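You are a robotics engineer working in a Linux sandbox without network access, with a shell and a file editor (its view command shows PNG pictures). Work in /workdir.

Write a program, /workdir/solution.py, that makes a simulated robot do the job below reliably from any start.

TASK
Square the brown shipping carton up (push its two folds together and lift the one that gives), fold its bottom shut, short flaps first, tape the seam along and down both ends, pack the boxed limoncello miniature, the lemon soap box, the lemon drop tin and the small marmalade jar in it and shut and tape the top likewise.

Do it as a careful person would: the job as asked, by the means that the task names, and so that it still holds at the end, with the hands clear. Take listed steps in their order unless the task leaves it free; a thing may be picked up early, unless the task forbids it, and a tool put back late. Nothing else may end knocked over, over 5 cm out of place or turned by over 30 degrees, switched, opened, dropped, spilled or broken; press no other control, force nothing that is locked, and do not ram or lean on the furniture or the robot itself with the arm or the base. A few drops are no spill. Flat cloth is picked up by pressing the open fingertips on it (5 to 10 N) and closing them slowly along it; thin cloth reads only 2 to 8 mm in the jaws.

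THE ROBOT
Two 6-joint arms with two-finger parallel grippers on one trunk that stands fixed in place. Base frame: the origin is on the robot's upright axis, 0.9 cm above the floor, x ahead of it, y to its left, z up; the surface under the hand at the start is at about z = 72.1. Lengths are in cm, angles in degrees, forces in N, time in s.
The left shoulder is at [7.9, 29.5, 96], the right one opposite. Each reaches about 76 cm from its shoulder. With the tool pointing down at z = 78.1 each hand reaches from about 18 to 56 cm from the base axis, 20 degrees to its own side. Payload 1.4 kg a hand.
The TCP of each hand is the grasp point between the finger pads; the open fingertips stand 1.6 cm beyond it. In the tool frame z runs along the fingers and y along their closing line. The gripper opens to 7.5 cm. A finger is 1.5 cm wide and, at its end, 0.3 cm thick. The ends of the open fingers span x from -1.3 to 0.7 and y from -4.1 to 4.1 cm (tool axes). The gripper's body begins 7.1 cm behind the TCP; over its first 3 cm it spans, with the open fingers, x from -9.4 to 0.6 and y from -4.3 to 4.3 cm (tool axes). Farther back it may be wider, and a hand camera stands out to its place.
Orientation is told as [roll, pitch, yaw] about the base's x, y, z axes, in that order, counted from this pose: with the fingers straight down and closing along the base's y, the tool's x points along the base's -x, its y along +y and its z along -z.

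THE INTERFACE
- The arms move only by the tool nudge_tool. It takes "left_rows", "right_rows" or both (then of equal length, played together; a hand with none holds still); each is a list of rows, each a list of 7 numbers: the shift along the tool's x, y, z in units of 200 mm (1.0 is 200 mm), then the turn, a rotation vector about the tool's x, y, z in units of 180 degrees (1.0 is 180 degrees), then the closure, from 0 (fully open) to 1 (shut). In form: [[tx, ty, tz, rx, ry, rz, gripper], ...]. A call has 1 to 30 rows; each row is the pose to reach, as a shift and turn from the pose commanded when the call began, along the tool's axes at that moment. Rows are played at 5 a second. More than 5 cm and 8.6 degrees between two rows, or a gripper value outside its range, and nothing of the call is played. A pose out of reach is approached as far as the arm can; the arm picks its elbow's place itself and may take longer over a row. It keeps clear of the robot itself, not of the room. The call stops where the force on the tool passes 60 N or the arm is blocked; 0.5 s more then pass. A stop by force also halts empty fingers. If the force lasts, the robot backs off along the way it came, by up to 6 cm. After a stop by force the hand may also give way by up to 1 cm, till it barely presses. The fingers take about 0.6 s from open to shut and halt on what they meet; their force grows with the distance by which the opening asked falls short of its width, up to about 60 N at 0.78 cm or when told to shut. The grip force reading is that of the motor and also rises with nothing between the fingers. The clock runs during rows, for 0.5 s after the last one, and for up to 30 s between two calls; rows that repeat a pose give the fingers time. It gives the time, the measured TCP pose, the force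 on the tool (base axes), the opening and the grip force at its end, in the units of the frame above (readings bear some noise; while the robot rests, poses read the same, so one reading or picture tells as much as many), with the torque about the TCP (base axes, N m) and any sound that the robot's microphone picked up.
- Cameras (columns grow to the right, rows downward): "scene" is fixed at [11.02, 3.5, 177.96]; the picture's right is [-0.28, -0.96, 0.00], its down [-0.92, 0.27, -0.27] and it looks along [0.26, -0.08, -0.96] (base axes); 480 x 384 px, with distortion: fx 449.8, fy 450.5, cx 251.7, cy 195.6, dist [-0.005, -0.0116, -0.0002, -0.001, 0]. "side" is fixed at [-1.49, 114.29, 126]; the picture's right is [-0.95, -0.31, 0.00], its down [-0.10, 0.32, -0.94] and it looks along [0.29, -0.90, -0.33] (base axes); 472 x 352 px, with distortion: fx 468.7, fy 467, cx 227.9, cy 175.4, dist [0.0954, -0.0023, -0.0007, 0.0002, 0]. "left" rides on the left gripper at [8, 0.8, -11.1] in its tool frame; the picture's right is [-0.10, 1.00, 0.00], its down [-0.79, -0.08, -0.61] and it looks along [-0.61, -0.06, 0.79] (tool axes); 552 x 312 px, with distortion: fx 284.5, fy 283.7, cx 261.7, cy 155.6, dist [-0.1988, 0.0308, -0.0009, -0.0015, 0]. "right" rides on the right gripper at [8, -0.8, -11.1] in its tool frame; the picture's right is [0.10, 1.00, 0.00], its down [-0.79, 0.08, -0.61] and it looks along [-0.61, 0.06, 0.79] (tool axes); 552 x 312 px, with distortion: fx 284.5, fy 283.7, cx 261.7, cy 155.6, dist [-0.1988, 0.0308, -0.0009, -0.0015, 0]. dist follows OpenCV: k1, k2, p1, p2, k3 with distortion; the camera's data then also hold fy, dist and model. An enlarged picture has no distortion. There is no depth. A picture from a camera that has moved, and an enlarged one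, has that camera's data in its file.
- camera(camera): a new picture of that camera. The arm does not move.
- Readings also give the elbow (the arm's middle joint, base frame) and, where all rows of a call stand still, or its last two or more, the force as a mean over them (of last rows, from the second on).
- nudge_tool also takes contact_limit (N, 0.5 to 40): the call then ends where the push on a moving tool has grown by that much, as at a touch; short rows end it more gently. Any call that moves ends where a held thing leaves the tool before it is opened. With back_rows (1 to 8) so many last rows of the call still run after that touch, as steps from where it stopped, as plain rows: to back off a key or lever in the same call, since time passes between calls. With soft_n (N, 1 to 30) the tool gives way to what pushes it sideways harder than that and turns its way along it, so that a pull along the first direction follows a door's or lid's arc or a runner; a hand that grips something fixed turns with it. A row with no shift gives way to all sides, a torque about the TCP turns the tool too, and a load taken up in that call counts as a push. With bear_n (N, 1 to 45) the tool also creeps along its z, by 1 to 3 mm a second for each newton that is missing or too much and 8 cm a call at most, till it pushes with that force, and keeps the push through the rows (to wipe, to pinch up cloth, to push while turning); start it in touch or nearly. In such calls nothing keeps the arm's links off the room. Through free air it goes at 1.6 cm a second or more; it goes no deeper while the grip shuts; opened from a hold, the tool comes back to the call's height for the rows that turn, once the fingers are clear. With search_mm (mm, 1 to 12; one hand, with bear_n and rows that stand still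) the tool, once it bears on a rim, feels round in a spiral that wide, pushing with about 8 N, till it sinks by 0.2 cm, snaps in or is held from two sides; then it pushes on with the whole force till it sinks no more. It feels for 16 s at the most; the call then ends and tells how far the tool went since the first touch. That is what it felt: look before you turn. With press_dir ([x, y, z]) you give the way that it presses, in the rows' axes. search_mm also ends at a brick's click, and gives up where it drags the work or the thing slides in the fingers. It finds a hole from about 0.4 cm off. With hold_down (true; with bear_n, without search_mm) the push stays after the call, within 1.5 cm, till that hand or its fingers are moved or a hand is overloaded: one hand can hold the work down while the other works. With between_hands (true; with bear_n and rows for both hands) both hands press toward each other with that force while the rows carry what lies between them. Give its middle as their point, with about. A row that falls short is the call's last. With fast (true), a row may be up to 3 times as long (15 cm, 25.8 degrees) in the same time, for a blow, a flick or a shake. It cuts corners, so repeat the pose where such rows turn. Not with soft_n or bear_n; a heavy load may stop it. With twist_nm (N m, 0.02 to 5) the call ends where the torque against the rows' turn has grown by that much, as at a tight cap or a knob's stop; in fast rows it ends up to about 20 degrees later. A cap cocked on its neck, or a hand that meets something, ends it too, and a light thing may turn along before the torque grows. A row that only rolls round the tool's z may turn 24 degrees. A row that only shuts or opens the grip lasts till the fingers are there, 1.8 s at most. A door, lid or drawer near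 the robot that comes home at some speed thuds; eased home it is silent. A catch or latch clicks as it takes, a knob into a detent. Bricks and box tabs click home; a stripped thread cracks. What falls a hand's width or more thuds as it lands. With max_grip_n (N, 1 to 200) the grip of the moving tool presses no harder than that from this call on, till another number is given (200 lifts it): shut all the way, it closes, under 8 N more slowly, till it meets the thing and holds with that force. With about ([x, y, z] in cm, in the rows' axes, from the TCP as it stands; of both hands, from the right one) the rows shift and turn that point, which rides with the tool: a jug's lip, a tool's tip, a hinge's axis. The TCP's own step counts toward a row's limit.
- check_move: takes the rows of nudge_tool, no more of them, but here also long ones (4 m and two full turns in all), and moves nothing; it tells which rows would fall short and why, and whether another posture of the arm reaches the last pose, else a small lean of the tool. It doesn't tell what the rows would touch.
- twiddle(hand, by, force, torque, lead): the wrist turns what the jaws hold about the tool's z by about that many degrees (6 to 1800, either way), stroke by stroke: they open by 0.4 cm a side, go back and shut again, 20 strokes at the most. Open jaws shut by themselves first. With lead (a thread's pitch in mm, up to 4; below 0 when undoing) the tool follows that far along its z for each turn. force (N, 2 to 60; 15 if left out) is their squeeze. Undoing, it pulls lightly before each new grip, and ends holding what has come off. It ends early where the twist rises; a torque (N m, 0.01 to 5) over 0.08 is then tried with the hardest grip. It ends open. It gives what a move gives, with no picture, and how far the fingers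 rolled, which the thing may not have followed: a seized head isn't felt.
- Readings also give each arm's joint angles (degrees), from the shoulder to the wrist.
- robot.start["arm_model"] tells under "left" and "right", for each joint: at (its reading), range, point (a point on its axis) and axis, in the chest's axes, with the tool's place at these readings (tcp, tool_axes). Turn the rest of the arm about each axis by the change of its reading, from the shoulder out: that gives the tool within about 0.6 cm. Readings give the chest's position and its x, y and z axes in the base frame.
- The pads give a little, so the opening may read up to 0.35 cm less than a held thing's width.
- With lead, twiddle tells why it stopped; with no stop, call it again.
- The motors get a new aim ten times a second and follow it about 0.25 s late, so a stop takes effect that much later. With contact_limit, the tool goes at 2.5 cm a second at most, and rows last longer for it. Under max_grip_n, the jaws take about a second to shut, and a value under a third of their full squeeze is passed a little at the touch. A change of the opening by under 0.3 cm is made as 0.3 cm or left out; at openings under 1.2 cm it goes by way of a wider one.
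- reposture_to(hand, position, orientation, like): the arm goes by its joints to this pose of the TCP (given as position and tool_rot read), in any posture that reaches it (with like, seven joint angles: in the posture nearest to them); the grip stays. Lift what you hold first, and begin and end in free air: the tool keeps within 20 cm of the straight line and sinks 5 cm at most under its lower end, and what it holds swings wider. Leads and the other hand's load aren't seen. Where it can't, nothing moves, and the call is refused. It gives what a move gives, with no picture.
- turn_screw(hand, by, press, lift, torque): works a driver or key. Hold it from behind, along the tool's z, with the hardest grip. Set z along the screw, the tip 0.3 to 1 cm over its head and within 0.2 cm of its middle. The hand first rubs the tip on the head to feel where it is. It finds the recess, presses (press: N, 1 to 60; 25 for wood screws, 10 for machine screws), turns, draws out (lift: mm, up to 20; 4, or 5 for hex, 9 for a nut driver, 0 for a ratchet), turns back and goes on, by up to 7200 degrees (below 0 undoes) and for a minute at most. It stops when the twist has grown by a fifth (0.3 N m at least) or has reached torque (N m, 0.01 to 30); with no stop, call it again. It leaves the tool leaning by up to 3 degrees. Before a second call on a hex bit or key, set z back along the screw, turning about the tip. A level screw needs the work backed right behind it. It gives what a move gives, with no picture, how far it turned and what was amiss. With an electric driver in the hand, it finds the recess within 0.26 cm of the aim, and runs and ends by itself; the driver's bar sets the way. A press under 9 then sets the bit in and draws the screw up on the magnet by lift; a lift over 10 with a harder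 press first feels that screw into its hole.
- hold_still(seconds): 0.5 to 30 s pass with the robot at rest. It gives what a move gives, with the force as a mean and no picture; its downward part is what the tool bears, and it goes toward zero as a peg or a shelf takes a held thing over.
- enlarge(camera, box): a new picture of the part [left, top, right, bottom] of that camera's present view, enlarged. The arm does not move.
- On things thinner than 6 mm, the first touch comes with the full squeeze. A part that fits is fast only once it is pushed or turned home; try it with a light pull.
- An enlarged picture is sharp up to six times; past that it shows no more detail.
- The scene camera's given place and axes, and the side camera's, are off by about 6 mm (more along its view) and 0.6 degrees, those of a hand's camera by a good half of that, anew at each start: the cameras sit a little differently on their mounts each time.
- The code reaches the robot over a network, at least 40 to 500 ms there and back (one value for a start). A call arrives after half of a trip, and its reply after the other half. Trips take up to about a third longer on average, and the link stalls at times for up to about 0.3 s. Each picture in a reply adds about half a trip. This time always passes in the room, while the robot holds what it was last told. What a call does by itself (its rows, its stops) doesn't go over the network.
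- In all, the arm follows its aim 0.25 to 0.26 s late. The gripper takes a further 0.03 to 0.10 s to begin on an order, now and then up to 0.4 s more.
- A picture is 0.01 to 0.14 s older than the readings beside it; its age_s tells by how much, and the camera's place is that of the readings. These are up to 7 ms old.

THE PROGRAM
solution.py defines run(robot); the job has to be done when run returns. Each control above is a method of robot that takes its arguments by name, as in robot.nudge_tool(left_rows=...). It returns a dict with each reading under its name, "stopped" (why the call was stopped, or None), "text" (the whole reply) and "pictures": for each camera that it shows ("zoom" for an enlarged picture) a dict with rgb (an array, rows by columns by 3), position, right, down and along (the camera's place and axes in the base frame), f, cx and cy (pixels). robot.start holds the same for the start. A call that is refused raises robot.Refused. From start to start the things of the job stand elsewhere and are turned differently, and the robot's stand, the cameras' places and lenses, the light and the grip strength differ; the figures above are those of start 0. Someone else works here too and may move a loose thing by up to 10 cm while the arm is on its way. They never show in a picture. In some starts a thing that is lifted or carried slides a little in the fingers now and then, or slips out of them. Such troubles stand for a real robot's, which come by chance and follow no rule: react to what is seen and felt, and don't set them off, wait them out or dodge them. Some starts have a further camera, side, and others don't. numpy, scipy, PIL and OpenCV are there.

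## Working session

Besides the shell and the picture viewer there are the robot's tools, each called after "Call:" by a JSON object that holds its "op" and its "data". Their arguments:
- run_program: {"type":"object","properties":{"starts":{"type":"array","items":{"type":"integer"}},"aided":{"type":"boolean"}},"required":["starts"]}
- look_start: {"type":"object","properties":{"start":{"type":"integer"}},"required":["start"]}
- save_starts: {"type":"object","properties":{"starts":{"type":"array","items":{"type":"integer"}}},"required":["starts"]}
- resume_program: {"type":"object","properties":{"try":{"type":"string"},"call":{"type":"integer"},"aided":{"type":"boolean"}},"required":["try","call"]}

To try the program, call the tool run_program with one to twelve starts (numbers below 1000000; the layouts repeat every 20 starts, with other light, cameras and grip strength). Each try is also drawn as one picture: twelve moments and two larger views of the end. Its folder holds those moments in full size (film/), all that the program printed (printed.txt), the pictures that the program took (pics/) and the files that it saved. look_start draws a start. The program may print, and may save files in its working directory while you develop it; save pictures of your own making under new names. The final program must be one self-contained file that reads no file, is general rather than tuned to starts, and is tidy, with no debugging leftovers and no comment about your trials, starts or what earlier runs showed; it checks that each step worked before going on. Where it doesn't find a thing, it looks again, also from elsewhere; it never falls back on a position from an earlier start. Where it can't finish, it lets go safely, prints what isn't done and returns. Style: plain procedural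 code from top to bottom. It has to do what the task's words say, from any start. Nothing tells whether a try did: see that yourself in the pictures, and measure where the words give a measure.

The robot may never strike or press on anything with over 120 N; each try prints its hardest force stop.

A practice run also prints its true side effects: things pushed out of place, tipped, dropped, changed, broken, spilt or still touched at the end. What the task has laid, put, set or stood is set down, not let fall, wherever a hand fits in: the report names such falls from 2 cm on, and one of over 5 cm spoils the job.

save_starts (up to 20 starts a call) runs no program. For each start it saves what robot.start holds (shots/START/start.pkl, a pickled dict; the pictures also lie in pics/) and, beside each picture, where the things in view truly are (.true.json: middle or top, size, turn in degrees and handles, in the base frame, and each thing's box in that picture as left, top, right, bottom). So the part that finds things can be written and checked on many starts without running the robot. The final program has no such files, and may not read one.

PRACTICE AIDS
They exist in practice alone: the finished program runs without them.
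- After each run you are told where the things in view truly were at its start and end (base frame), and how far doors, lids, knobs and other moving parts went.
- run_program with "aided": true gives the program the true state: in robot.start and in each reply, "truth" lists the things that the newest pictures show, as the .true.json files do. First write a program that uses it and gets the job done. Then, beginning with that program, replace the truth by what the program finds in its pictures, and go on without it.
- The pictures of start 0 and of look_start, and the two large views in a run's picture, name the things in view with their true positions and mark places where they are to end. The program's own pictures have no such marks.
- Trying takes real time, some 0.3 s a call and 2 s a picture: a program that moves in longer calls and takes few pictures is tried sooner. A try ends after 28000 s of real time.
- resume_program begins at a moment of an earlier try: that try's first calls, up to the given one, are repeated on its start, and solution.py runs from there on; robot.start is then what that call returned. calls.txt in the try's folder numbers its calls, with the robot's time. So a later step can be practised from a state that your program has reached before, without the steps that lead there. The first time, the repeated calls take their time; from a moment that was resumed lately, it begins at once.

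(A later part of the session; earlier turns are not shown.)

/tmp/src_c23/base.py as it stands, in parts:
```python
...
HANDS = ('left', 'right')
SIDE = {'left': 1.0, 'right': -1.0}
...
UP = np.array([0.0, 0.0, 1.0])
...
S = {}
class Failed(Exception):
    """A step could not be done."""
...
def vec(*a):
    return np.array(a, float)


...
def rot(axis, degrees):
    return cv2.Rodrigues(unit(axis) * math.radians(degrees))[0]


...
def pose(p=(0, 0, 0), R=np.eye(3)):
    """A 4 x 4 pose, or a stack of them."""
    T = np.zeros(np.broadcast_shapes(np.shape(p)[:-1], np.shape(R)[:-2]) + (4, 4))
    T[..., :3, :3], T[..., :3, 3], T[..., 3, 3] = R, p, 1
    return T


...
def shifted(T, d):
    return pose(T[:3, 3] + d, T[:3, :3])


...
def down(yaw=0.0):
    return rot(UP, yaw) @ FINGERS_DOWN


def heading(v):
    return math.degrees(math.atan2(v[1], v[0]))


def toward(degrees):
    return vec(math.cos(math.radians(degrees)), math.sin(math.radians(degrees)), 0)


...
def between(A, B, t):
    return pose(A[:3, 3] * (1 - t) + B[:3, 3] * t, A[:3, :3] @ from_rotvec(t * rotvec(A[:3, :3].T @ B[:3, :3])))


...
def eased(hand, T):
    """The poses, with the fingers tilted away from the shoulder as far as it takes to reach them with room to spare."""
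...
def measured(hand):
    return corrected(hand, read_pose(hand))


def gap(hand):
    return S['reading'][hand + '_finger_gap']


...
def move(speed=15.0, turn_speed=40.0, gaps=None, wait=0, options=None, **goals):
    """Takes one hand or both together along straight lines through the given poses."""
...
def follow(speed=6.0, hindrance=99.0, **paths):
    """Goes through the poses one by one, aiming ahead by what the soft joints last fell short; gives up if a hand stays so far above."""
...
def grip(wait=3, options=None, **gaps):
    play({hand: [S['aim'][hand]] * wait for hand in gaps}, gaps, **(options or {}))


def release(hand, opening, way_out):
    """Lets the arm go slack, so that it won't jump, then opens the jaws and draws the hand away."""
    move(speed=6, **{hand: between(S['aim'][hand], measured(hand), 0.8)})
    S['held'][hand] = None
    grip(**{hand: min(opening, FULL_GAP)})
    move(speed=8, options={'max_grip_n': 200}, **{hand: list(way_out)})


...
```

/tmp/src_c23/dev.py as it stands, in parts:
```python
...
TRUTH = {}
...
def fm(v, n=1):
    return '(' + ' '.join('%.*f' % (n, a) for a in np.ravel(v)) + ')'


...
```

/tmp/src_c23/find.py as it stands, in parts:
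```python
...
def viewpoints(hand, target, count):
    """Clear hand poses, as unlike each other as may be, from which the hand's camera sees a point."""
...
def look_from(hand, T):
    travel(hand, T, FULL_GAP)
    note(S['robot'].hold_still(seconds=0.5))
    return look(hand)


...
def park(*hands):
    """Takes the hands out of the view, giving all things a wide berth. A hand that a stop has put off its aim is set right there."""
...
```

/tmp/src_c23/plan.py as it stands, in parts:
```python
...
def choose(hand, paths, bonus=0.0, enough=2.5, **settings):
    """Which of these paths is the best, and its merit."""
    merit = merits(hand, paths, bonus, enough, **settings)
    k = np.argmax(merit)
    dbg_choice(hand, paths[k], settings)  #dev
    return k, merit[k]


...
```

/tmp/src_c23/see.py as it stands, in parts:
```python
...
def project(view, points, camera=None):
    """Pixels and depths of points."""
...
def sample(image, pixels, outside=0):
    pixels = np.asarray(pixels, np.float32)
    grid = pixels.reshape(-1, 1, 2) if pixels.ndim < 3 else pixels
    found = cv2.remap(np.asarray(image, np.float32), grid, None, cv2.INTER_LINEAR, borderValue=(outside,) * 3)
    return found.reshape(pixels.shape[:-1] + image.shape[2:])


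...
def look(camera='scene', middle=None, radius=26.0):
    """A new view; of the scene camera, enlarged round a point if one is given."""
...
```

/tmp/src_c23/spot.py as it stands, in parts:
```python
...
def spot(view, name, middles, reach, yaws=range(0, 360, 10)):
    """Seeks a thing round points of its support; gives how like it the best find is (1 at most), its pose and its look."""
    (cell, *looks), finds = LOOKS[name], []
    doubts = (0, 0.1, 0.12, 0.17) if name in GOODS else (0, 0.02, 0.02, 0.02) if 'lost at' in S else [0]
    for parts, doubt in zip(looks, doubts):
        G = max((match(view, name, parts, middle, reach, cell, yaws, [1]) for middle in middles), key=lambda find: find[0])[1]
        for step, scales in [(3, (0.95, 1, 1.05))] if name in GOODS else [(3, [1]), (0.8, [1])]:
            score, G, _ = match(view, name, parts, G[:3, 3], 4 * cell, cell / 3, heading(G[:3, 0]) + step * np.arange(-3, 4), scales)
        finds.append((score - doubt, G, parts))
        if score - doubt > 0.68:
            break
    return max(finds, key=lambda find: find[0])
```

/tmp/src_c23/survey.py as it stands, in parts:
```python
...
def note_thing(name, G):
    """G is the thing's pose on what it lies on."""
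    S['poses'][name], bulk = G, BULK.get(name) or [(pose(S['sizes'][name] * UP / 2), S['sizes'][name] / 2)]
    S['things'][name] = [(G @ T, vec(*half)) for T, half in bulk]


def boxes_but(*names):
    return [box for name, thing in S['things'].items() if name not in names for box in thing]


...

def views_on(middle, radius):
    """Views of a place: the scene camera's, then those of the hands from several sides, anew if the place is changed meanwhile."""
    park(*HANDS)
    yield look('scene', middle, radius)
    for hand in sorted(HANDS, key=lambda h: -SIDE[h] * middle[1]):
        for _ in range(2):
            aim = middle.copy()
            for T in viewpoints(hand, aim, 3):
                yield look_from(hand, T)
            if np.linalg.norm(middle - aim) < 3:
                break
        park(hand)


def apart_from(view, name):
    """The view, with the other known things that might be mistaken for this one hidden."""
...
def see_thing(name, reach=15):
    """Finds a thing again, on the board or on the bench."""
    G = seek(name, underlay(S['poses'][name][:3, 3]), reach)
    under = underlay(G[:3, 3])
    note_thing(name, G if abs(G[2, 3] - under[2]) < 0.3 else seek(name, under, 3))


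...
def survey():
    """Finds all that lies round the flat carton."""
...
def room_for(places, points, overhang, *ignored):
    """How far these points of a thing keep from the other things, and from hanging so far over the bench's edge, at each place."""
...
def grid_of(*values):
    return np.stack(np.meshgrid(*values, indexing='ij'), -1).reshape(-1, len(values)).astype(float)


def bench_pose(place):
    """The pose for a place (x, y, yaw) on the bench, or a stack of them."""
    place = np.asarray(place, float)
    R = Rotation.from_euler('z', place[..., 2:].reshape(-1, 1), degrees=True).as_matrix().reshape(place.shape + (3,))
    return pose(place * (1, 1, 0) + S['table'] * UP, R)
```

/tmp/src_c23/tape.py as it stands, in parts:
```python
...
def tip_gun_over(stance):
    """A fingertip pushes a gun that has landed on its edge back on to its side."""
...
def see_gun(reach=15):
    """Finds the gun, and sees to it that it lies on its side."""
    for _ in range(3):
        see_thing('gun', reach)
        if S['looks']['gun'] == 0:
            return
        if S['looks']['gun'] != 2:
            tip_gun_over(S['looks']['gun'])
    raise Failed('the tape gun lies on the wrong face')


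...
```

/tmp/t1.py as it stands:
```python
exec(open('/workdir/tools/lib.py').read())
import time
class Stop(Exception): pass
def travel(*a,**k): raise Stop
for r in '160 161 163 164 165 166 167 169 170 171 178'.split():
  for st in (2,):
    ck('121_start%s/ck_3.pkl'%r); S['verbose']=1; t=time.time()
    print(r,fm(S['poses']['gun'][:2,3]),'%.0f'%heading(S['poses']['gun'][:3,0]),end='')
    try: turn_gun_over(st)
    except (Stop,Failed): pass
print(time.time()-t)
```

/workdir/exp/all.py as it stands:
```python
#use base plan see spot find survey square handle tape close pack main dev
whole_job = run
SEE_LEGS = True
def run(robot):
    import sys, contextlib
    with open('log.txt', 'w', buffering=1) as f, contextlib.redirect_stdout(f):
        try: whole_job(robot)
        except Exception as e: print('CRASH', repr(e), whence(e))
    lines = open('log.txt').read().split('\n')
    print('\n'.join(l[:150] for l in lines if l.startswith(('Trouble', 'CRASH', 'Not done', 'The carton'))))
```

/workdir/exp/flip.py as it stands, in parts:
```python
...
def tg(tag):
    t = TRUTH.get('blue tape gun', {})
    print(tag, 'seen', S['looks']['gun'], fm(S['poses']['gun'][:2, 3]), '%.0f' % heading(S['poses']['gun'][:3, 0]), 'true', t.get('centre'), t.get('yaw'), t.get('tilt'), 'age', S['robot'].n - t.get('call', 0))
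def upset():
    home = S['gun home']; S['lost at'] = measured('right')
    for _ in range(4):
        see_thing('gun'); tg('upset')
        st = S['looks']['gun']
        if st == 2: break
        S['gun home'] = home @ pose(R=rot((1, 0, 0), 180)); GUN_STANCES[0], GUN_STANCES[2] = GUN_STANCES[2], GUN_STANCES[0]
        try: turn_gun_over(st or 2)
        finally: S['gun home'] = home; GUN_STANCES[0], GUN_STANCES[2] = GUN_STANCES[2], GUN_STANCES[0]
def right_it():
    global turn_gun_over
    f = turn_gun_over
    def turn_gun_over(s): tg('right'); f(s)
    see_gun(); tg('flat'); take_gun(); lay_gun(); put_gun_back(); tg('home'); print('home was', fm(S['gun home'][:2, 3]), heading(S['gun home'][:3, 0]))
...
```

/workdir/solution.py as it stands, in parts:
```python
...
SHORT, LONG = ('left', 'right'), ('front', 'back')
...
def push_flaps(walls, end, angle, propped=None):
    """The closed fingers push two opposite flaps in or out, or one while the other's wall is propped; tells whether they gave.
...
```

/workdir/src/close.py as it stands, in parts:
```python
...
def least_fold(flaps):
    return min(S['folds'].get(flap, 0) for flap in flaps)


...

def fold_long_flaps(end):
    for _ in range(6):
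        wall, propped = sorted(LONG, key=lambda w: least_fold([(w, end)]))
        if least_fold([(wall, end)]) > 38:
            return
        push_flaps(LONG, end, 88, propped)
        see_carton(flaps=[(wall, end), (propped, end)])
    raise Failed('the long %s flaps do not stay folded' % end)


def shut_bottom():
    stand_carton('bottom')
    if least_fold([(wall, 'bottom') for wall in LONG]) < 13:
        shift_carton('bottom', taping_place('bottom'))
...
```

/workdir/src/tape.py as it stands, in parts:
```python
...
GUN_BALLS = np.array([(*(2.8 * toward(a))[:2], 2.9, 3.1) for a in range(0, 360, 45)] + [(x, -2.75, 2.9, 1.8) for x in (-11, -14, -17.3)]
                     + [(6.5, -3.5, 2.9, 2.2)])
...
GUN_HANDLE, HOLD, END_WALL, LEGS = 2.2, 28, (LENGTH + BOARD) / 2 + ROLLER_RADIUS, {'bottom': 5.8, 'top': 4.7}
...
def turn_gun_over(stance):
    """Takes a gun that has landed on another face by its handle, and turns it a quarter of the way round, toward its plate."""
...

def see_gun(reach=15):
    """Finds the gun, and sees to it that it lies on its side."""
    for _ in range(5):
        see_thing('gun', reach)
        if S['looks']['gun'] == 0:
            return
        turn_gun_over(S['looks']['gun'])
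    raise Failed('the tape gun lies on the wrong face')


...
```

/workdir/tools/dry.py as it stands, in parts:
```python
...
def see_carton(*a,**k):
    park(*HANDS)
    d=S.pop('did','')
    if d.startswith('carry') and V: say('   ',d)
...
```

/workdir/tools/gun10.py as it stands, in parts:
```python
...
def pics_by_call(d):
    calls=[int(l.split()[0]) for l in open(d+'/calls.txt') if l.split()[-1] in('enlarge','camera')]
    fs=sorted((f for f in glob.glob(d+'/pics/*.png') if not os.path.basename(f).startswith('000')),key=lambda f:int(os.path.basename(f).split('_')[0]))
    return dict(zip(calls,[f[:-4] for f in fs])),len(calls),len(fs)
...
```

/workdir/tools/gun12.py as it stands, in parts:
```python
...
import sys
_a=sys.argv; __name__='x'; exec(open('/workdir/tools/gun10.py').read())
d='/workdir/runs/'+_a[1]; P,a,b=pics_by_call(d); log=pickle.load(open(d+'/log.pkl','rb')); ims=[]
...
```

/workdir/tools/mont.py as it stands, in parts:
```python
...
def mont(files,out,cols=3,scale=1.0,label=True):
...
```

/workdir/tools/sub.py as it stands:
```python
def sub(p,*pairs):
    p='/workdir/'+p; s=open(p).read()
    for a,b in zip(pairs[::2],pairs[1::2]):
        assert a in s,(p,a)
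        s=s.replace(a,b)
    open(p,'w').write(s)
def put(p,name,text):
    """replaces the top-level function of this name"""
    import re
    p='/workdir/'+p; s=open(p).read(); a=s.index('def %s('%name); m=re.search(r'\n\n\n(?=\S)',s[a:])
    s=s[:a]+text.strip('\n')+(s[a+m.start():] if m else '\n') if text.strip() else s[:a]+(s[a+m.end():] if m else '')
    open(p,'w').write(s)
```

```bash
cd /workdir && cat > /tmp/t2.py <<'EOF'
import sys
__name__='x'; exec(open('/workdir/tools/gun10.py').read())
ims=[]
for r,rs in (('162',[(140,156)]),('164',[(105,146),(245,263)]),('169',[(175,212),(250,262)])):
    d='/workdir/runs/122_start'+r; P,a,b=pics_by_call(d)
    ns=[n for n in P if any(a<=n<=b for a,b in rs)]; print(r,ns)
    for n in ns:
        im=cv2.resize(cv2.imread(P[n]+'.png'),(380,260)); cv2.putText(im,'%s %d'%(r,n),(5,20),0,0.6,(0,0,255),2); ims.append(im)
mont(ims,'/tmp/m.png',4)
EOF
python3 /tmp/t2.py
```

```text
162 [146, 149, 152, 155]
164 [113, 116, 136, 139, 142, 145, 262]
169 [185, 188, 199, 261]
```

View /tmp/m.png

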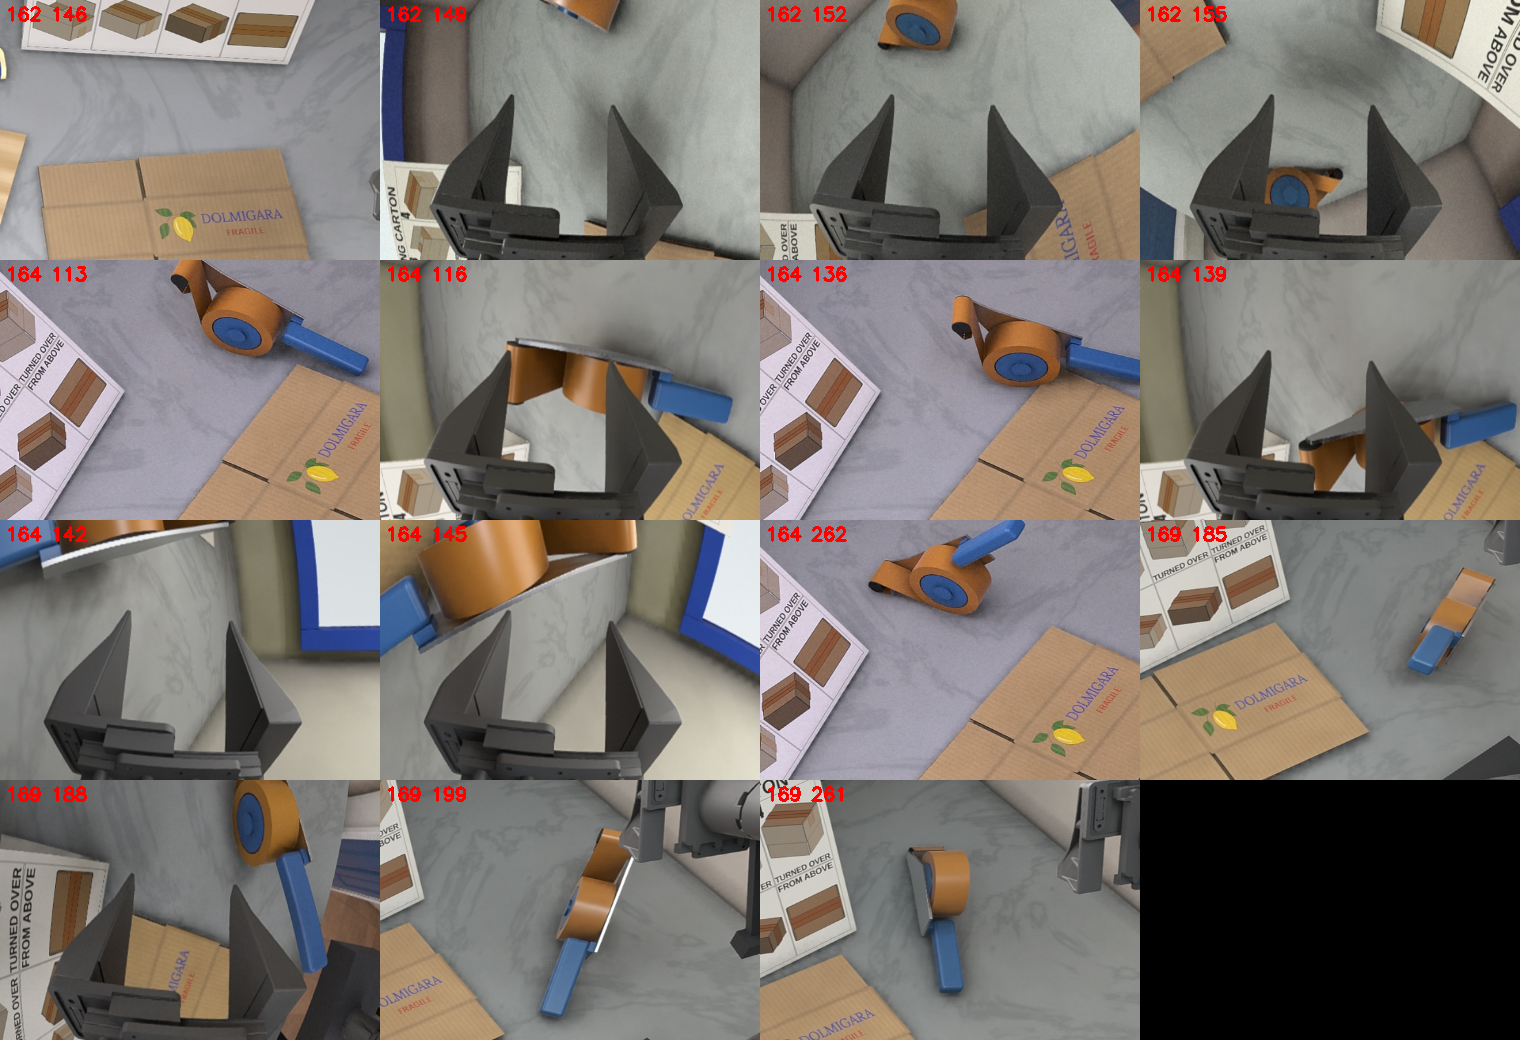

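```bash
cd /workdir && cp /tmp/src_c23/tape.py src/tape.py && cat > /tmp/e4.py <<'EOF'
exec(open('tools/sub.py').read())
sub('src/tape.py','def see_gun(reach=15):','''def turn_gun_over():
    """Lifts a gun that lies upside down till it hangs in a light grip, turns it round and lays it down on its other side."""
    F, arc = S['poses']['gun'], np.radians([90, 75, 55, 35, 18])
    points = np.column_stack([11.8 - 25.8 * np.sin(arc), 0 * arc + 2.75, 2.9 * np.sin(arc) + 25.8 * np.cos(arc)])
    points = np.vstack([points[0] + 7 * UP, points, points[-1] + 3 * UP])
    moves = grid_of(range(-12, 13, 6), range(-12, 13, 6), range(15, 346, 15))
    places = bench_pose((*F[:2, 3], heading(F[:3, 0])) + moves)
    liking = np.minimum(room_for(places, GUN_BALLS[:, :3], 1 - np.minimum(GUN_BALLS[:, 0], 0), 'gun') - 7, 0) + 2 * places[:, :3, 0] @ S['gun home'][:3, 0]
    paths = []
    for E, lean, yaw in itertools.product(places, (20, 35, 50), (0, 180)):
        rise = F @ pose(points * S.get('mirror', 1), rot((0, 1, 0), -lean) @ down(yaw))
        fall = E @ pose(points[::-1] * (1, -1, 1) * S.get('mirror', 1), rot((0, 1, 0), lean - 45) @ down(yaw + 180))
        paths.append([*rise, *(between(rise[-1], fall[0], t) for t in (0.25, 0.5, 0.75)), *fall])
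    k, merit = choose('right', np.array(paths), liking.repeat(6), 2, opening=6, boxes=boxes_but('gun'), touching=True)
    print('   turn over %.1f' % merit, moves[k // 6], k % 6)  #dev
    travel('right', paths[k][0], 6)
    follow(right=paths[k][:2])
    grip(right=0, wait=7, options={'max_grip_n': 25})
    if abs(gap('right') - GUN_HANDLE) < 0.6:
        follow(8, right=paths[k][2:-1])
        note_thing('gun', places[k // 6])
    release('right', 6, [eased('right', shifted(measured('right'), 7 * UP))])


def see_gun(reach=15):''',
"""        if S['looks']['gun'] != 2:
            tip_gun_over(S['looks']['gun'])
""","""        if S['looks']['gun'] == 2:
            turn_gun_over()
        else:
            tip_gun_over(S['looks']['gun'])
""","""    for _ in range(3):
        see_thing('gun', reach)""","""    for _ in range(4):
        see_thing('gun', reach)""")
s=open('exp/flip.py').read()
a=s.index("        S['gun home'] = home @"); b=s.index("def right_it")
s=s[:a]+"        S['mirror'] = vec(1, -1, 1)\n        try: turn_gun_over()\n        finally: del S['mirror']\n"+s[b:]
s=s.replace("def turn_gun_over(s): tg('right'); f(s)","def turn_gun_over(): tg('right'); f()")
s=s.replace("def upset():","_follow = follow\ndef follow(speed=6.0, hindrance=99.0, **paths):\n    global move\n    if len(paths.get('right', ())) != 14: return _follow(speed, hindrance, **paths)\n    m = move\n    def move(*a, **k):\n        m(*a, **k); S['robot'].camera(camera='right'); t = TRUTH['blue tape gun']; print('      ', fm(measured('right')[:3, 3]), gap('right'), t['centre'], t['yaw'], t['tilt'], S['robot'].n - t['call'])\n    try: _follow(speed, hindrance, **paths)\n    finally: move = m\ndef upset():")
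open('exp/flip.py','w').write(s)
EOF
python3 /tmp/e4.py; sed -i 's/turn_gun_over(st)/turn_gun_over()/' /tmp/t1.py; python3 /tmp/t1.py; python3 tools/build.py exp/flip.py
```

```text
160 (33.1 -51.4) 6   turn over 1.4 [-6.  0. 15.] 2
161 (42.8 -71.8) 7   turn over -1.1 [-12.  12. 165.] 4
163 (42.3 -58.7) -10   turn over 3.4 [-12.   6.  30.] 2
164 (66.6 -44.3) 10   turn over -400.9 [-12.   6.  15.] 4
165 (38.0 -52.7) 0   turn over 4.2 [-12.   0.  15.] 0
166 (51.3 -59.4) 11   turn over -0.6 [-12.  12. 180.] 4
167 (63.7 -36.7) 25   turn over -400.8 [-12.   0.  15.] 4
169 (37.4 -47.8) 18   turn over 4.2 [-12.   6.  15.] 0
170 (64.6 -40.7) 46   turn over -400.8 [-12.   0.  15.] 4
171 (56.1 -57.5) 11   turn over -400.7 [-12.  12.  15.] 4
178 (35.6 -55.7) 22   turn over 4.1 [-6. 12. 15.] 2
1.107149362564087
!! DUPLICATE ['follow', 'STEPS'] MISSING []
```

```bash
cd /workdir && cat > /tmp/e5.py <<'EOF'
exec(open('tools/sub.py').read())
put('src/tape.py','turn_gun_over','''def turn_gun_over():
    """Lifts a gun that lies upside down till it hangs in a light grip, turns it round and lays it down on its other side."""
    F, paths = S['poses']['gun'], []
    arc = [(3.8, -2.75, 28.5)] + [(11.8 - 25.8 * s, -2.75, 2.7 * s + 25.8 * c) for c, s, _ in map(toward, (18, 35, 55, 75, 90))]
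    moves = grid_of(range(-30, 7, 6), range(-18, 19, 6), range(-90, 91, 15))
    places = bench_pose((*F[:2, 3], heading(S['gun home'][:3, 0])) + moves)
    room = room_for(places, GUN_BALLS[:, :3], 1 - np.minimum(GUN_BALLS[:, 0], 0), 'gun')
    bonus = np.minimum(room - 7, 0) - np.linalg.norm(moves * (1, 1, 0.3), axis=1) / 20
    for G, lean, yaw in itertools.product(places, (20, 35, 50), (0, 180)):
        first = F @ pose([(-14, 2.75 * S.get('mirror', 1), z) for z in (10, 3, 10)], rot((0, 1, 0), -lean) @ down(yaw))
        last = G @ pose(arc, rot((0, 1, 0), lean - 45) @ down(yaw + 180))
        hanging = pose(last[0, :3, 3], first[0, :3, :3])
        paths.append([*first, between(first[-1], hanging, 0.5), *(between(hanging, last[0], t) for t in (0, 0.25, 0.5, 0.75)), *last])
    k, merit = choose('right', np.array(paths), bonus.repeat(6), 2, opening=6, boxes=boxes_but('gun'), touching=True)
    print('   turn over %.1f' % merit, moves[k // 6], k % 6, '%.1f' % room[k // 6])  #dev
    if merit < bonus[k // 6] - 3:
        raise Failed('the tape gun cannot be turned over')
    travel('right', paths[k][0], 6)
    follow(right=paths[k][:2])
    grip(right=0, wait=7, options={'max_grip_n': 25})
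    if abs(gap('right') - GUN_HANDLE) < 0.6:
        follow(8, right=paths[k][2:])
        note_thing('gun', places[k // 6])
    release('right', 6, [eased('right', shifted(measured('right'), 7 * UP))])
''')
sub('exp/flip.py',"vec(1, -1, 1)","-1","!= 14","!= 12")
EOF
python3 /tmp/e5.py; python3 /tmp/t1.py; python3 tools/build.py exp/flip.py
```

```text
160 (33.1 -51.4) 6   turn over -0.8 [ 0.  0. 15.] 2 17.3
161 (42.8 -71.8) 7   turn over 1.0 [-18.  12. -15.] 1 8.7
163 (42.3 -58.7) -10   turn over 1.3 [-12.   6.  30.] 0 15.2
164 (66.6 -44.3) 10   turn over -1.2 [-24.   6.  45.] 2 6.0
165 (38.0 -52.7) 0   turn over 1.7 [-12.   0.  15.] 0 12.6
166 (51.3 -59.4) 11   turn over 1.0 [-18.  18.  30.] 0 9.3
167 (63.7 -36.7) 25   turn over -2.2 [-24.   0.  30.] 0 4.8
169 (37.4 -47.8) 18   turn over 1.7 [-6.  6. 30.] 0 11.5
170 (64.6 -40.7) 46   turn over -1.1 [-24.   0. -30.] 1 5.2
171 (56.1 -57.5) 11   turn over 0.2 [-18.  12.  30.] 2 10.3
178 (35.6 -55.7) 22   turn over 1.7 [-12.   6. -15.] 1 9.0
1.1144044399261475
!! DUPLICATE ['follow', 'STEPS'] MISSING []
```

```bash
cd /workdir; python3 tools/build.py exp/flip.py 122_start162/ck_1 122_start169/ck_1
```

```text
122_start162/ck_1 call 123
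122_start169/ck_1 call 166
!! DUPLICATE ['follow', 'STEPS'] MISSING []
```

Call:
{"op": "resume_program", "data": {"try": "122_start162", "call": 123, "aided": true}}

```text
start 162: the program ran to its end; ended at 688 s after 142 calls; force stops 0; side effects: none; picture: runs/123_start162/film.png
truly, at the start (base frame, cm): brown shipping carton middle [34.8, -30.2, 72.5], turned -95.0 degrees; boxed limoncello miniature middle [58.3, -7.5, 75.1], turned 59.0 degrees; brown shipping carton inside top [30.3, -29.8, 80.2], turned -95.0 degrees; lemon soap box middle [64.9, -11.9, 74.7], turned 59.0 degrees; lemon drop tin middle [47.7, -5.9, 74.6], turned 56.0 degrees; small marmalade jar middle [52.9, 1.8, 75.1], turned 56.0 degrees; brown shipping carton left bottom flap middle [26.6, -25.9, 73.2], turned to 0.0 degrees (shut 90.0, open 0.0); terracotta tile middle [54.9, 40.3, 72.8], turned 78.0 degrees; brown shipping carton front bottom flap middle [25.9, -29.4, 72.5], turned to 0.0 degrees (shut 90.0, open 0.0); brown shipping carton left wall middle [35.1, -26.7, 73.2], turned to 2.0 degrees (shut 90.0, open 0.0); brown shipping carton back bottom flap middle [24.6, -44.3, 73.4], turned to 0.0 degrees (shut 90.0, open 0.0); brown shipping carton back wall middle [33.5, -45.1, 73.4], turned to 178.0 degrees (shut 90.0, open 0.0); brown shipping carton left top flap middle [43.5, -27.4, 73.2], turned to 0.0 degrees (shut 90.0, open 0.0); brown shipping carton front top flap middle [43.6, -30.9, 72.5], turned to 0.0 degrees (shut 90.0, open 0.0); brown shipping carton back top flap middle [42.3, -45.9, 73.4], turned to 0.0 degrees (shut 90.0, open 0.0); folded blue t-shirt middle [73.7, 35.1, 77.5], turned -102.0 degrees
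truly, at the end (base frame, cm): brown shipping carton middle [41.7, -28.6, 72.5], turned -105.0 degrees; boxed limoncello miniature middle [58.3, -7.5, 75.1], turned 59.0 degrees; brown shipping carton inside top [37.4, -27.5, 80.2], turned -105.0 degrees; lemon soap box middle [64.9, -11.9, 74.7], turned 59.0 degrees; lemon drop tin middle [47.7, -5.9, 74.6], turned 56.0 degrees; small marmalade jar middle [52.9, 1.8, 75.1], turned 56.0 degrees
truly, parts that move: brown shipping carton left bottom flap turns from 90 (shut) to 0 (open) degrees: 0 at the start, 0 to 0 on the way, -0 at the end; brown shipping carton front bottom flap turns from 90 (shut) to 0 (open) degrees: 0 at the start, 0 to 0 on the way, 0 at the end; brown shipping carton left wall turns from 90 (shut) to 0 (open) degrees: 2 at the start, 2 to 2 on the way, 2 at the end; brown shipping carton back bottom flap turns from 90 (shut) to 0 (open) degrees: 0 at the start, 0 to 0 on the way, 0 at the end; brown shipping carton back wall turns from 90 (shut) to 0 (open) degrees: 178 at the start, 178 to 178 on the way, 178 at the end; brown shipping carton left top flap turns from 90 (shut) to 0 (open) degrees: 0 at the start, 0 to 0.2 on the way, 0.2 at the end; brown shipping carton front top flap turns from 90 (shut) to 0 (open) degrees: 0 at the start, 0 to 0.1 on the way, 0.1 at the end; brown shipping carton back top flap turns from 90 (shut) to 0 (open) degrees: 0 at the start, 0 to 0.6 on the way, 0.5 at the end
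Trouble: the gun is not to be seen
Trouble: the gun is not to be seen
Trouble: the gun is not to be seen
Trouble: the gun is not to be seen
Trouble: the gun is not to be seen
Not done: right
```

```bash
cd /workdir; cat $(ls -d runs/123*)/log.txt | cut -c1-170 | head -70
```

```text
   seek gun scene 0.23 (41.0 -69.5 71.8) -75 False 4
   seek gun right 0.82 (38.6 -72.0 71.8) -5 True 6
upset seen 0 (38.6 -72.0) -5 true [34.9, -72.0, 75.3] -5.0 0 age 1
   turn over 0.8 [-18.   6. -15.] 1 9.0
       (23.7 -72.9 80.0) 2.19 [34.1, -71.7, 78.4] -4.0 12 0
       (23.7 -71.7 90.9) 2.19 [32.4, -70.4, 84.4] -4.0 42 0
       (23.0 -69.9 100.1) 2.19 [27.4, -68.2, 90.2] -1.0 73 0
       (23.3 -69.9 101.0) 2.19 [26.5, -68.6, 90.6] -17.0 79 0
       (23.4 -69.8 100.4) 2.19 [25.4, -69.4, 89.7] -24.0 94 0
       (23.3 -69.7 100.0) 2.19 [25.0, -70.8, 89.2] -23.0 109 0
       (23.3 -69.7 100.3) 2.19 [26.0, -72.1, 90.0] -16.0 118 0
       (23.4 -69.7 97.2) 2.19 [26.0, -72.1, 86.9] -17.0 118 0
       (18.1 -68.2 96.0) 2.19 [21.8, -71.2, 86.2] -19.0 123 0
       (10.9 -65.6 89.0) 2.19 [18.0, -69.6, 81.8] -19.0 150 0
       (7.2 -64.0 81.2) 2.19 [16.0, -68.6, 77.1] -20.0 171 0
       (6.4 -64.8 75.8) 2.19 [15.6, -69.4, 75.2] -19.0 168 0
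   seek gun scene 0.37 (11.1 -55.4 71.8) -135 False 7
   seek gun right 0.66 (18.8 -72.4 71.8) -18 True 7
upset seen 2 (18.8 -72.4) -18 true [16.1, -69.5, 75.0] -17.0 174 age 1
CHECKPOINT 2 call 168 clock 458.2
   seek gun scene 0.36 (12.8 -55.5 71.8) -121 False 7
   seek gun right 0.64 (18.5 -72.0 71.8) -15 True 7
right seen 2 (18.5 -72.0) -15 true [16.1, -69.5, 75.0] -17.0 174 age 1
   turn over 0.9 [0. 6. 0.] 2 6.9
       (5.2 -64.8 80.7) 2.19 [15.2, -69.0, 77.9] -15.0 166 0
       (13.4 -66.6 90.6) 2.19 [20.9, -70.1, 83.8] -13.0 138 0
   [182] stopped in row 6 (right hand): the held thing left the tool; the commanded pose is now the measured one
       (23.2 -69.7 102.5) 0.0 [33.7, -87.1, 75.3] 42.0 0 0
       (23.2 -69.7 102.5) 0.0 [33.7, -87.1, 75.3] 42.0 0 0
       (22.2 -69.0 100.5) 0.0 [33.7, -87.1, 75.3] 42.0 0 0
       (22.0 -69.1 100.3) 0.0 [33.7, -87.1, 75.3] 42.0 0 0
       (22.1 -69.2 100.4) 0.0 [33.7, -87.1, 75.3] 42.0 0 0
       (21.9 -69.1 100.3) 0.0 [33.7, -87.1, 75.3] 42.0 0 0
       (22.0 -69.2 97.0) 0.0 [33.7, -87.1, 75.3] 42.0 0 0
       (15.3 -68.4 94.5) 0.0 [33.7, -87.1, 75.3] 42.0 0 0
       (9.0 -68.1 89.3) 0.0 [33.7, -87.1, 75.3] 42.0 0 0
       (5.3 -67.7 81.2) 0.0 [33.7, -87.1, 75.3] 42.0 0 0
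       (4.2 -67.5 74.7) 0.0 [33.7, -87.1, 75.3] 42.0 0 0
   seek gun scene 0.37 (9.6 -55.2 71.8) -151 False 7
   seek gun right 0.55 (5.8 -53.9 71.8) 61 True 4
   seek gun right 0.56 (8.0 -53.5 71.8) 65 True 4
   tip over 1 2.5
   seek gun scene 0.38 (9.3 -55.0 71.8) -160 False 7
Trouble: the gun is not to be seen
   FAILED [221] seek:1114 < see_thing:1119 < see_gun:1936 < right_it:2797
[229] take_stock: (40 -36 -105) a2  sh0.93 | a2 
   seek gun scene 0.38 (9.3 -55.0 71.8) -160 False 7
Trouble: the gun is not to be seen
   FAILED [230] seek:1114 < see_thing:1119 < see_gun:1936 < right_it:2797
[238] take_stock: (40 -36 -105) a2  sh0.93 | a2 
   seek gun scene 0.38 (9.3 -55.0 71.8) -160 False 7
Trouble: the gun is not to be seen
   FAILED [239] seek:1114 < see_thing:1119 < see_gun:1936 < right_it:2797
[247] take_stock: (40 -36 -105) a2  sh0.93 | a2 
   seek gun scene 0.38 (9.3 -55.0 71.8) -160 False 7
Trouble: the gun is not to be seen
   FAILED [248] seek:1114 < see_thing:1119 < see_gun:1936 < right_it:2797
[256] take_stock: (40 -36 -105) a2  sh0.93 | a2 
   seek gun scene 0.38 (9.3 -55.0 71.8) -160 False 7
Trouble: the gun is not to be seen
   FAILED [257] seek:1114 < see_thing:1119 < see_gun:1936 < right_it:2797
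[265] take_stock: (40 -36 -105) a2  sh0.93 | a2 
Not done: right
```

```bash
cd /workdir && cat > /tmp/e6.py <<'EOF'
exec(open('tools/sub.py').read())
put('src/survey.py','views_on','''def views_on(middle, radius):
    """Views of a place, which may be changed meanwhile: the scene camera's, then the hands' of it and of what is hidden round it."""
    park(*HANDS)
    view, ring = look('scene', middle, radius), middle + [radius / 2 * toward(a) for a in range(0, 360, 60)]
    yield view
    unseen = ring[sample(view['hidden'], project(view, ring)[0], 1) > 0]
    for hand in sorted(HANDS, key=lambda h: -SIDE[h] * middle[1]):
        last = middle.copy()
        for aim in [last, *unseen]:
            yield from (look_from(hand, T) for T in viewpoints(hand, aim, 3 if aim is last else 1))
            if np.linalg.norm(middle - last) > 3:
                last = middle.copy()
                yield from (look_from(hand, T) for T in viewpoints(hand, last, 3))
        park(hand)
''')
sub('src/spot.py',"(0, 0.02, 0.02, 0.02)","(0, 0.08, 0.02, 0.08)")
sub('src/tape.py',"2.75 * S.get('mirror', 1)","2.75")
EOF
python3 /tmp/e6.py; python3 tools/build.py exp/all.py 121_start163/ck_5
```

```text
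121_start163/ck_5 call 729
```

Call:
{"op": "resume_program", "data": {"try": "121_start163", "call": 729, "aided": true}}

```text
start 163: the program ran to its end; ended at 2302 s after 480 calls; force stops 0; side effects: none; picture: runs/124_start163/film.png
truly, at the start (base frame, cm): brown shipping carton middle [37.4, -17.9, 73.1], turned -74.0 degrees; boxed limoncello miniature middle [49.3, 16.1, 75.5], turned -150.0 degrees; brown shipping carton inside top [33.1, -19.1, 80.7], turned -74.0 degrees; lemon soap box middle [45.3, 24.0, 75.1], turned -150.0 degrees; lemon drop tin middle [58.5, 8.6, 75.2], turned -153.0 degrees; small marmalade jar middle [50.0, 4.2, 75.7], turned -153.0 degrees; order board middle [50.2, 14.3, 73.3], turned -153.0 degrees; brown shipping carton left bottom flap middle [28.2, -16.8, 73.7], turned to 0.0 degrees (shut 90.0, open 0.0); brown shipping carton front bottom flap middle [28.8, -20.3, 73.1], turned to 0.0 degrees (shut 90.0, open 0.0); brown shipping carton left wall middle [36.4, -14.5, 73.7], turned to 2.0 degrees (shut 90.0, open 0.0); brown shipping carton left top flap middle [44.6, -12.1, 73.7], turned to 0.0 degrees (shut 90.0, open 0.0); brown shipping carton front top flap middle [45.9, -15.4, 73.1], turned to 0.0 degrees (shut 90.0, open 0.0); brown shipping carton back bottom flap middle [33.0, -34.7, 74.0], turned to 0.0 degrees (shut 90.0, open 0.0); brown shipping carton back wall middle [41.5, -32.3, 74.0], turned to 178.0 degrees (shut 90.0, open 0.0); brown shipping carton back top flap middle [50.0, -29.8, 74.0], turned to 0.0 degrees (shut 90.0, open 0.0)
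truly, at the end (base frame, cm): brown shipping carton middle [53.0, -10.6, 78.1], turned -45.0 degrees; boxed limoncello miniature middle [49.5, -11.4, 75.3], turned 141.0 degrees; brown shipping carton inside top [47.6, -15.9, 73.7], turned -45.0 degrees; lemon soap box middle [42.9, -13.4, 75.0], turned 132.0 degrees; lemon drop tin middle [43.2, -13.6, 77.9], turned -137.0 degrees; small marmalade jar middle [53.5, -21.7, 75.6], turned -143.0 degrees
truly, parts that move: brown shipping carton left bottom flap turns from 90 (shut) to 0 (open) degrees: 0 at the start, -0.2 to 154.4 on the way, 89.7 at the end; brown shipping carton front bottom flap turns from 90 (shut) to 0 (open) degrees: 0 at the start, -3.8 to 90.3 on the way, 90 at the end; brown shipping carton left wall turns from 90 (shut) to 0 (open) degrees: 2 at the start, 2 to 135 on the way, 89.9 at the end; brown shipping carton left top flap turns from 90 (shut) to 0 (open) degrees: 0 at the start, -51.1 to 107.4 on the way, 90 at the end; brown shipping carton front top flap turns from 90 (shut) to 0 (open) degrees: 0 at the start, -3.4 to 90.3 on the way, 90.3 at the end; brown shipping carton back bottom flap turns from 90 (shut) to 0 (open) degrees: 0 at the start, -4.1 to 90.3 on the way, 90 at the end; brown shipping carton back wall turns from 90 (shut) to 0 (open) degrees: 178 at the start, 45 to 178 on the way, 90.1 at the end; brown shipping carton back top flap turns from 90 (shut) to 0 (open) degrees: 0 at the start, -5.7 to 90.3 on the way, 90.3 at the end
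[ WARN:0@2278.119] global loadsave.cpp:1063 imwrite_ Unsupported depth image for selected encoder is fallbacked to CV_8U.
Trouble: the long top flaps do not stay folded
The carton is packed, and taped at both ends.
```

```bash
cd /workdir; cat $(ls -d runs/124*)/log.txt | cut -c1-170 | head -50
```

```text
[749] carry r 2.4 0-9 to (42 -18 -83): (41 -18 -83) a87  sh0.69 | a87 
[759] bend 60: (41 -18 -83) a87 (-26 31) sh0.62 | a87 lt=-26 rt=29
[769] bend 53: (41 -18 -83) a87 (24 30) sh0.57 | a87 lt=25 rt=29
[806] pair (3 0 5 -1 5 1) 16/16: (41 -18 -83) a87 (60 60) sh0.57 | a87 lt=59 rt=59
[814] crease r 3.1/2.1: (41 -18 -83) a87  sh0.61 | a88 
[840] bend: (41 -18 -84) a87 (9) sh0.76 | a87 ft=9 lt=95
[862] bend: (41 -18 -84) a87 (28) sh0.78 | a87 ft=28 lt=88 rt=80
[881] carry r 2.4 0-9 to (47 -17 -45): (48 -16 -45) a87  sh0.58 | a88 ft=24 lt=88 rt=77
[906] front (14 0 14 0) 5/16: (47 -16 -45) a88 (2 18) sh0.72 | a89 bt=2 ft=18 rt=78
[930] front (14 0 14 0) 5/16: (47 -16 -45) a88 (2 18) sh0.78 | a89 bt=2 ft=19 rt=79
[955] front (14 0 14 0) 5/16: (47 -16 -45) a89 (2 19) sh0.77 | a89 bt=2 ft=19 rt=80
[982] front (14 0 14 0) 6/16: (47 -16 -45) a89 (8 19) sh0.80 | a90 bt=7 ft=20
[1007] front (14 0 14 0) 6/15: (47 -16 -45) a90 (12 20) sh0.73 | a90 bt=11 ft=21
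[1032] front (14 0 14 0) 6/15: (47 -16 -45) a90 (15 20) sh0.68 | a90 bt=14 ft=21
Trouble: the long top flaps do not stay folded
   FAILED [1032] fold_long_flaps:2194 < shut_top:2222
[1040] take_stock: (47 -16 -45) a90 (20 15) sh0.67 | a90 bt=14 ft=21
[1078] front (8 0 14 0) 15/15: (47 -16 -45) a90 (45 22) sh0.63 | a90 bt=45 ft=21
[1111] back (4 0 6 1) 14/14: (47 -16 -46) a90 (48 46) sh0.75 | a90 bt=44 ft=47
CHECKPOINT 6 call 1112 clock 2095.9
   close gun 0.72 (0.3 -0.3) 0
   gun grip 2.18
   hold 2.9 share 0.83 aim 12.9 real 5.5 (47 46 77 18 83 -8)
   hold 2.4 share 0.99 aim 7.1 real 6.1 (28 62 58 30 36 -14)
   [1160] heard: snap
   tape 4 9 3 True 26 6.3
[1175] tape_end: (47 -16 -46) a89  sh0.66 | a90  OFF 10.9 99
   seam (0.7 0.7 0.7 0.7 0.7 0.7 0.7 0.7 0.7)
CHECKPOINT 7 call 1184 clock 2255.2
   close gun 0.51 (0.2 -0.3) 1
CHECKPOINT 8 call 1203 clock 2296.1
The carton is packed, and taped at both ends.
```

```bash
cd /workdir && cat > /tmp/e7.py <<'EOF'
exec(open('tools/sub.py').read())
put('src/close.py','fold_long_flaps','''def fold_long_flaps(end):
    """Pushes the more upright flap down, or the other one first if it jams."""
    jammed = None
    for _ in range(8):
        wall, propped = sorted(LONG, key=lambda w: least_fold([(w, end)]))
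        if least_fold([(wall, end)]) > 38:
            return
        if wall == jammed and least_fold([(propped, end)]) <= 38:
            wall, propped = propped, wall
        jammed = None if push_flaps(LONG, end, 88, propped) else wall
        see_carton(flaps=[(wall, end), (propped, end)])
    raise Failed('the long %s flaps do not stay folded' % end)
''')
EOF
python3 /tmp/e7.py; head -30 tools/dry.py; python3 tools/build.py exp/all.py; (python3 tools/dry.py 2 | tail -4) & (python3 tools/dry.py 12 | tail -4); wait; python3 tools/build.py final; wc solution.py; grep -n "dev\b\|TRUTH\|verbose\|'did'" solution.py
```

```text
import os,sys,traceback
os.environ['PARTS']='base plan see spot find survey square handle tape close pack main dev'
exec(open('/workdir/tools/lib.py').read()); exec(open('/workdir/tools/sim.py').read())
def see_carton(*a,**k):
    park(*HANDS)
    d=S.pop('did','')
    if d.startswith('carry') and V: say('   ',d)
_tp=taping_place
def taping_place(e):
    p=_tp(e); say(fm(p,0),'%.1f/%.0f'%CAND[-1][2:4],end=' '); return p
_tr=transfer
def transfer(hand,name,place,start,end,wary):
    G=S['poses'][name]; R=G[:3,:3].T@start[:3,:3]
    b=[x for k,t in S['things'].items() if k!=name for x in t]
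    m=[merits(hand,raised(hand,T[None],r),enough=1.5,opening=o,boxes=b,touching=True,partner=False)[0] for T,r,o in ((start,(0,3,7),7.5),(end,(0,5,10),GOODS[name][1]+1))]
    if os.environ.get('P'): say('%s.%s(%.1f %.1f p%.0f t%.0f)'%(name[:3],hand[0],*m,math.degrees(math.atan2(R[2,0],-R[2,2])),math.degrees(math.asin(R[2,1]))),end=' ')
    return _tr(hand,name,place,start,end,wary)
def see_close(*a): return True
def see_thing(n,*a,**k): park(*HANDS); S['looks'][n]=0
def exact_size(n): return S['sizes'][n]
_gap=gap
def gap(hand):
    f=sys._getframe(1)
    return GOODS[f.f_locals['name']][1] if f.f_code.co_name=='transfer' else GUN_HANDLE if f.f_code.co_name in ('take_gun','swing_gun') else 0.25 if f.f_code.co_name=='carry_carton' else _gap(hand)
say=print; V=int(os.environ.get('V',0))
if not V: print=nothing
for s in map(int,sys.argv[1:]):
    world(s); S['gun home']=S['poses']['gun']; S['verbose']=V; t=time.time()
    C=bench_frame(); note_carton(*opened(bench_pose(squaring_place(vec(*C[:2,3],heading(C[:3,0])))[0]),90)); err=''
    for st in STEPS[2:]:
(42 -28 -54) 4.5/20 (42 -28 -54) 4.5/20 (42 -28 -54) 4.5/20 (32 -24 -57) 1.3/13 (32 -24 -57) 1.3/13 12 54s 616 plan_carry.r(2.1,4) swing_gun.r(7.1,3) lay_carton.r(-1.0,5) bend.r(0.2,25) bend_over.r(0.3,6) swing_gun.r(7.1,3) 
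(39 -22 -54) 5.4/25 (39 -22 -54) 5.4/25 (39 -22 -54) 5.4/25 (39 -21 -50) 1.0/17 (39 -21 -50) 1.0/17 2 59s 673 lay_carton.r(0.1,6) bend.r(0.2,28) 
  2508  17279 128100 solution.py
```

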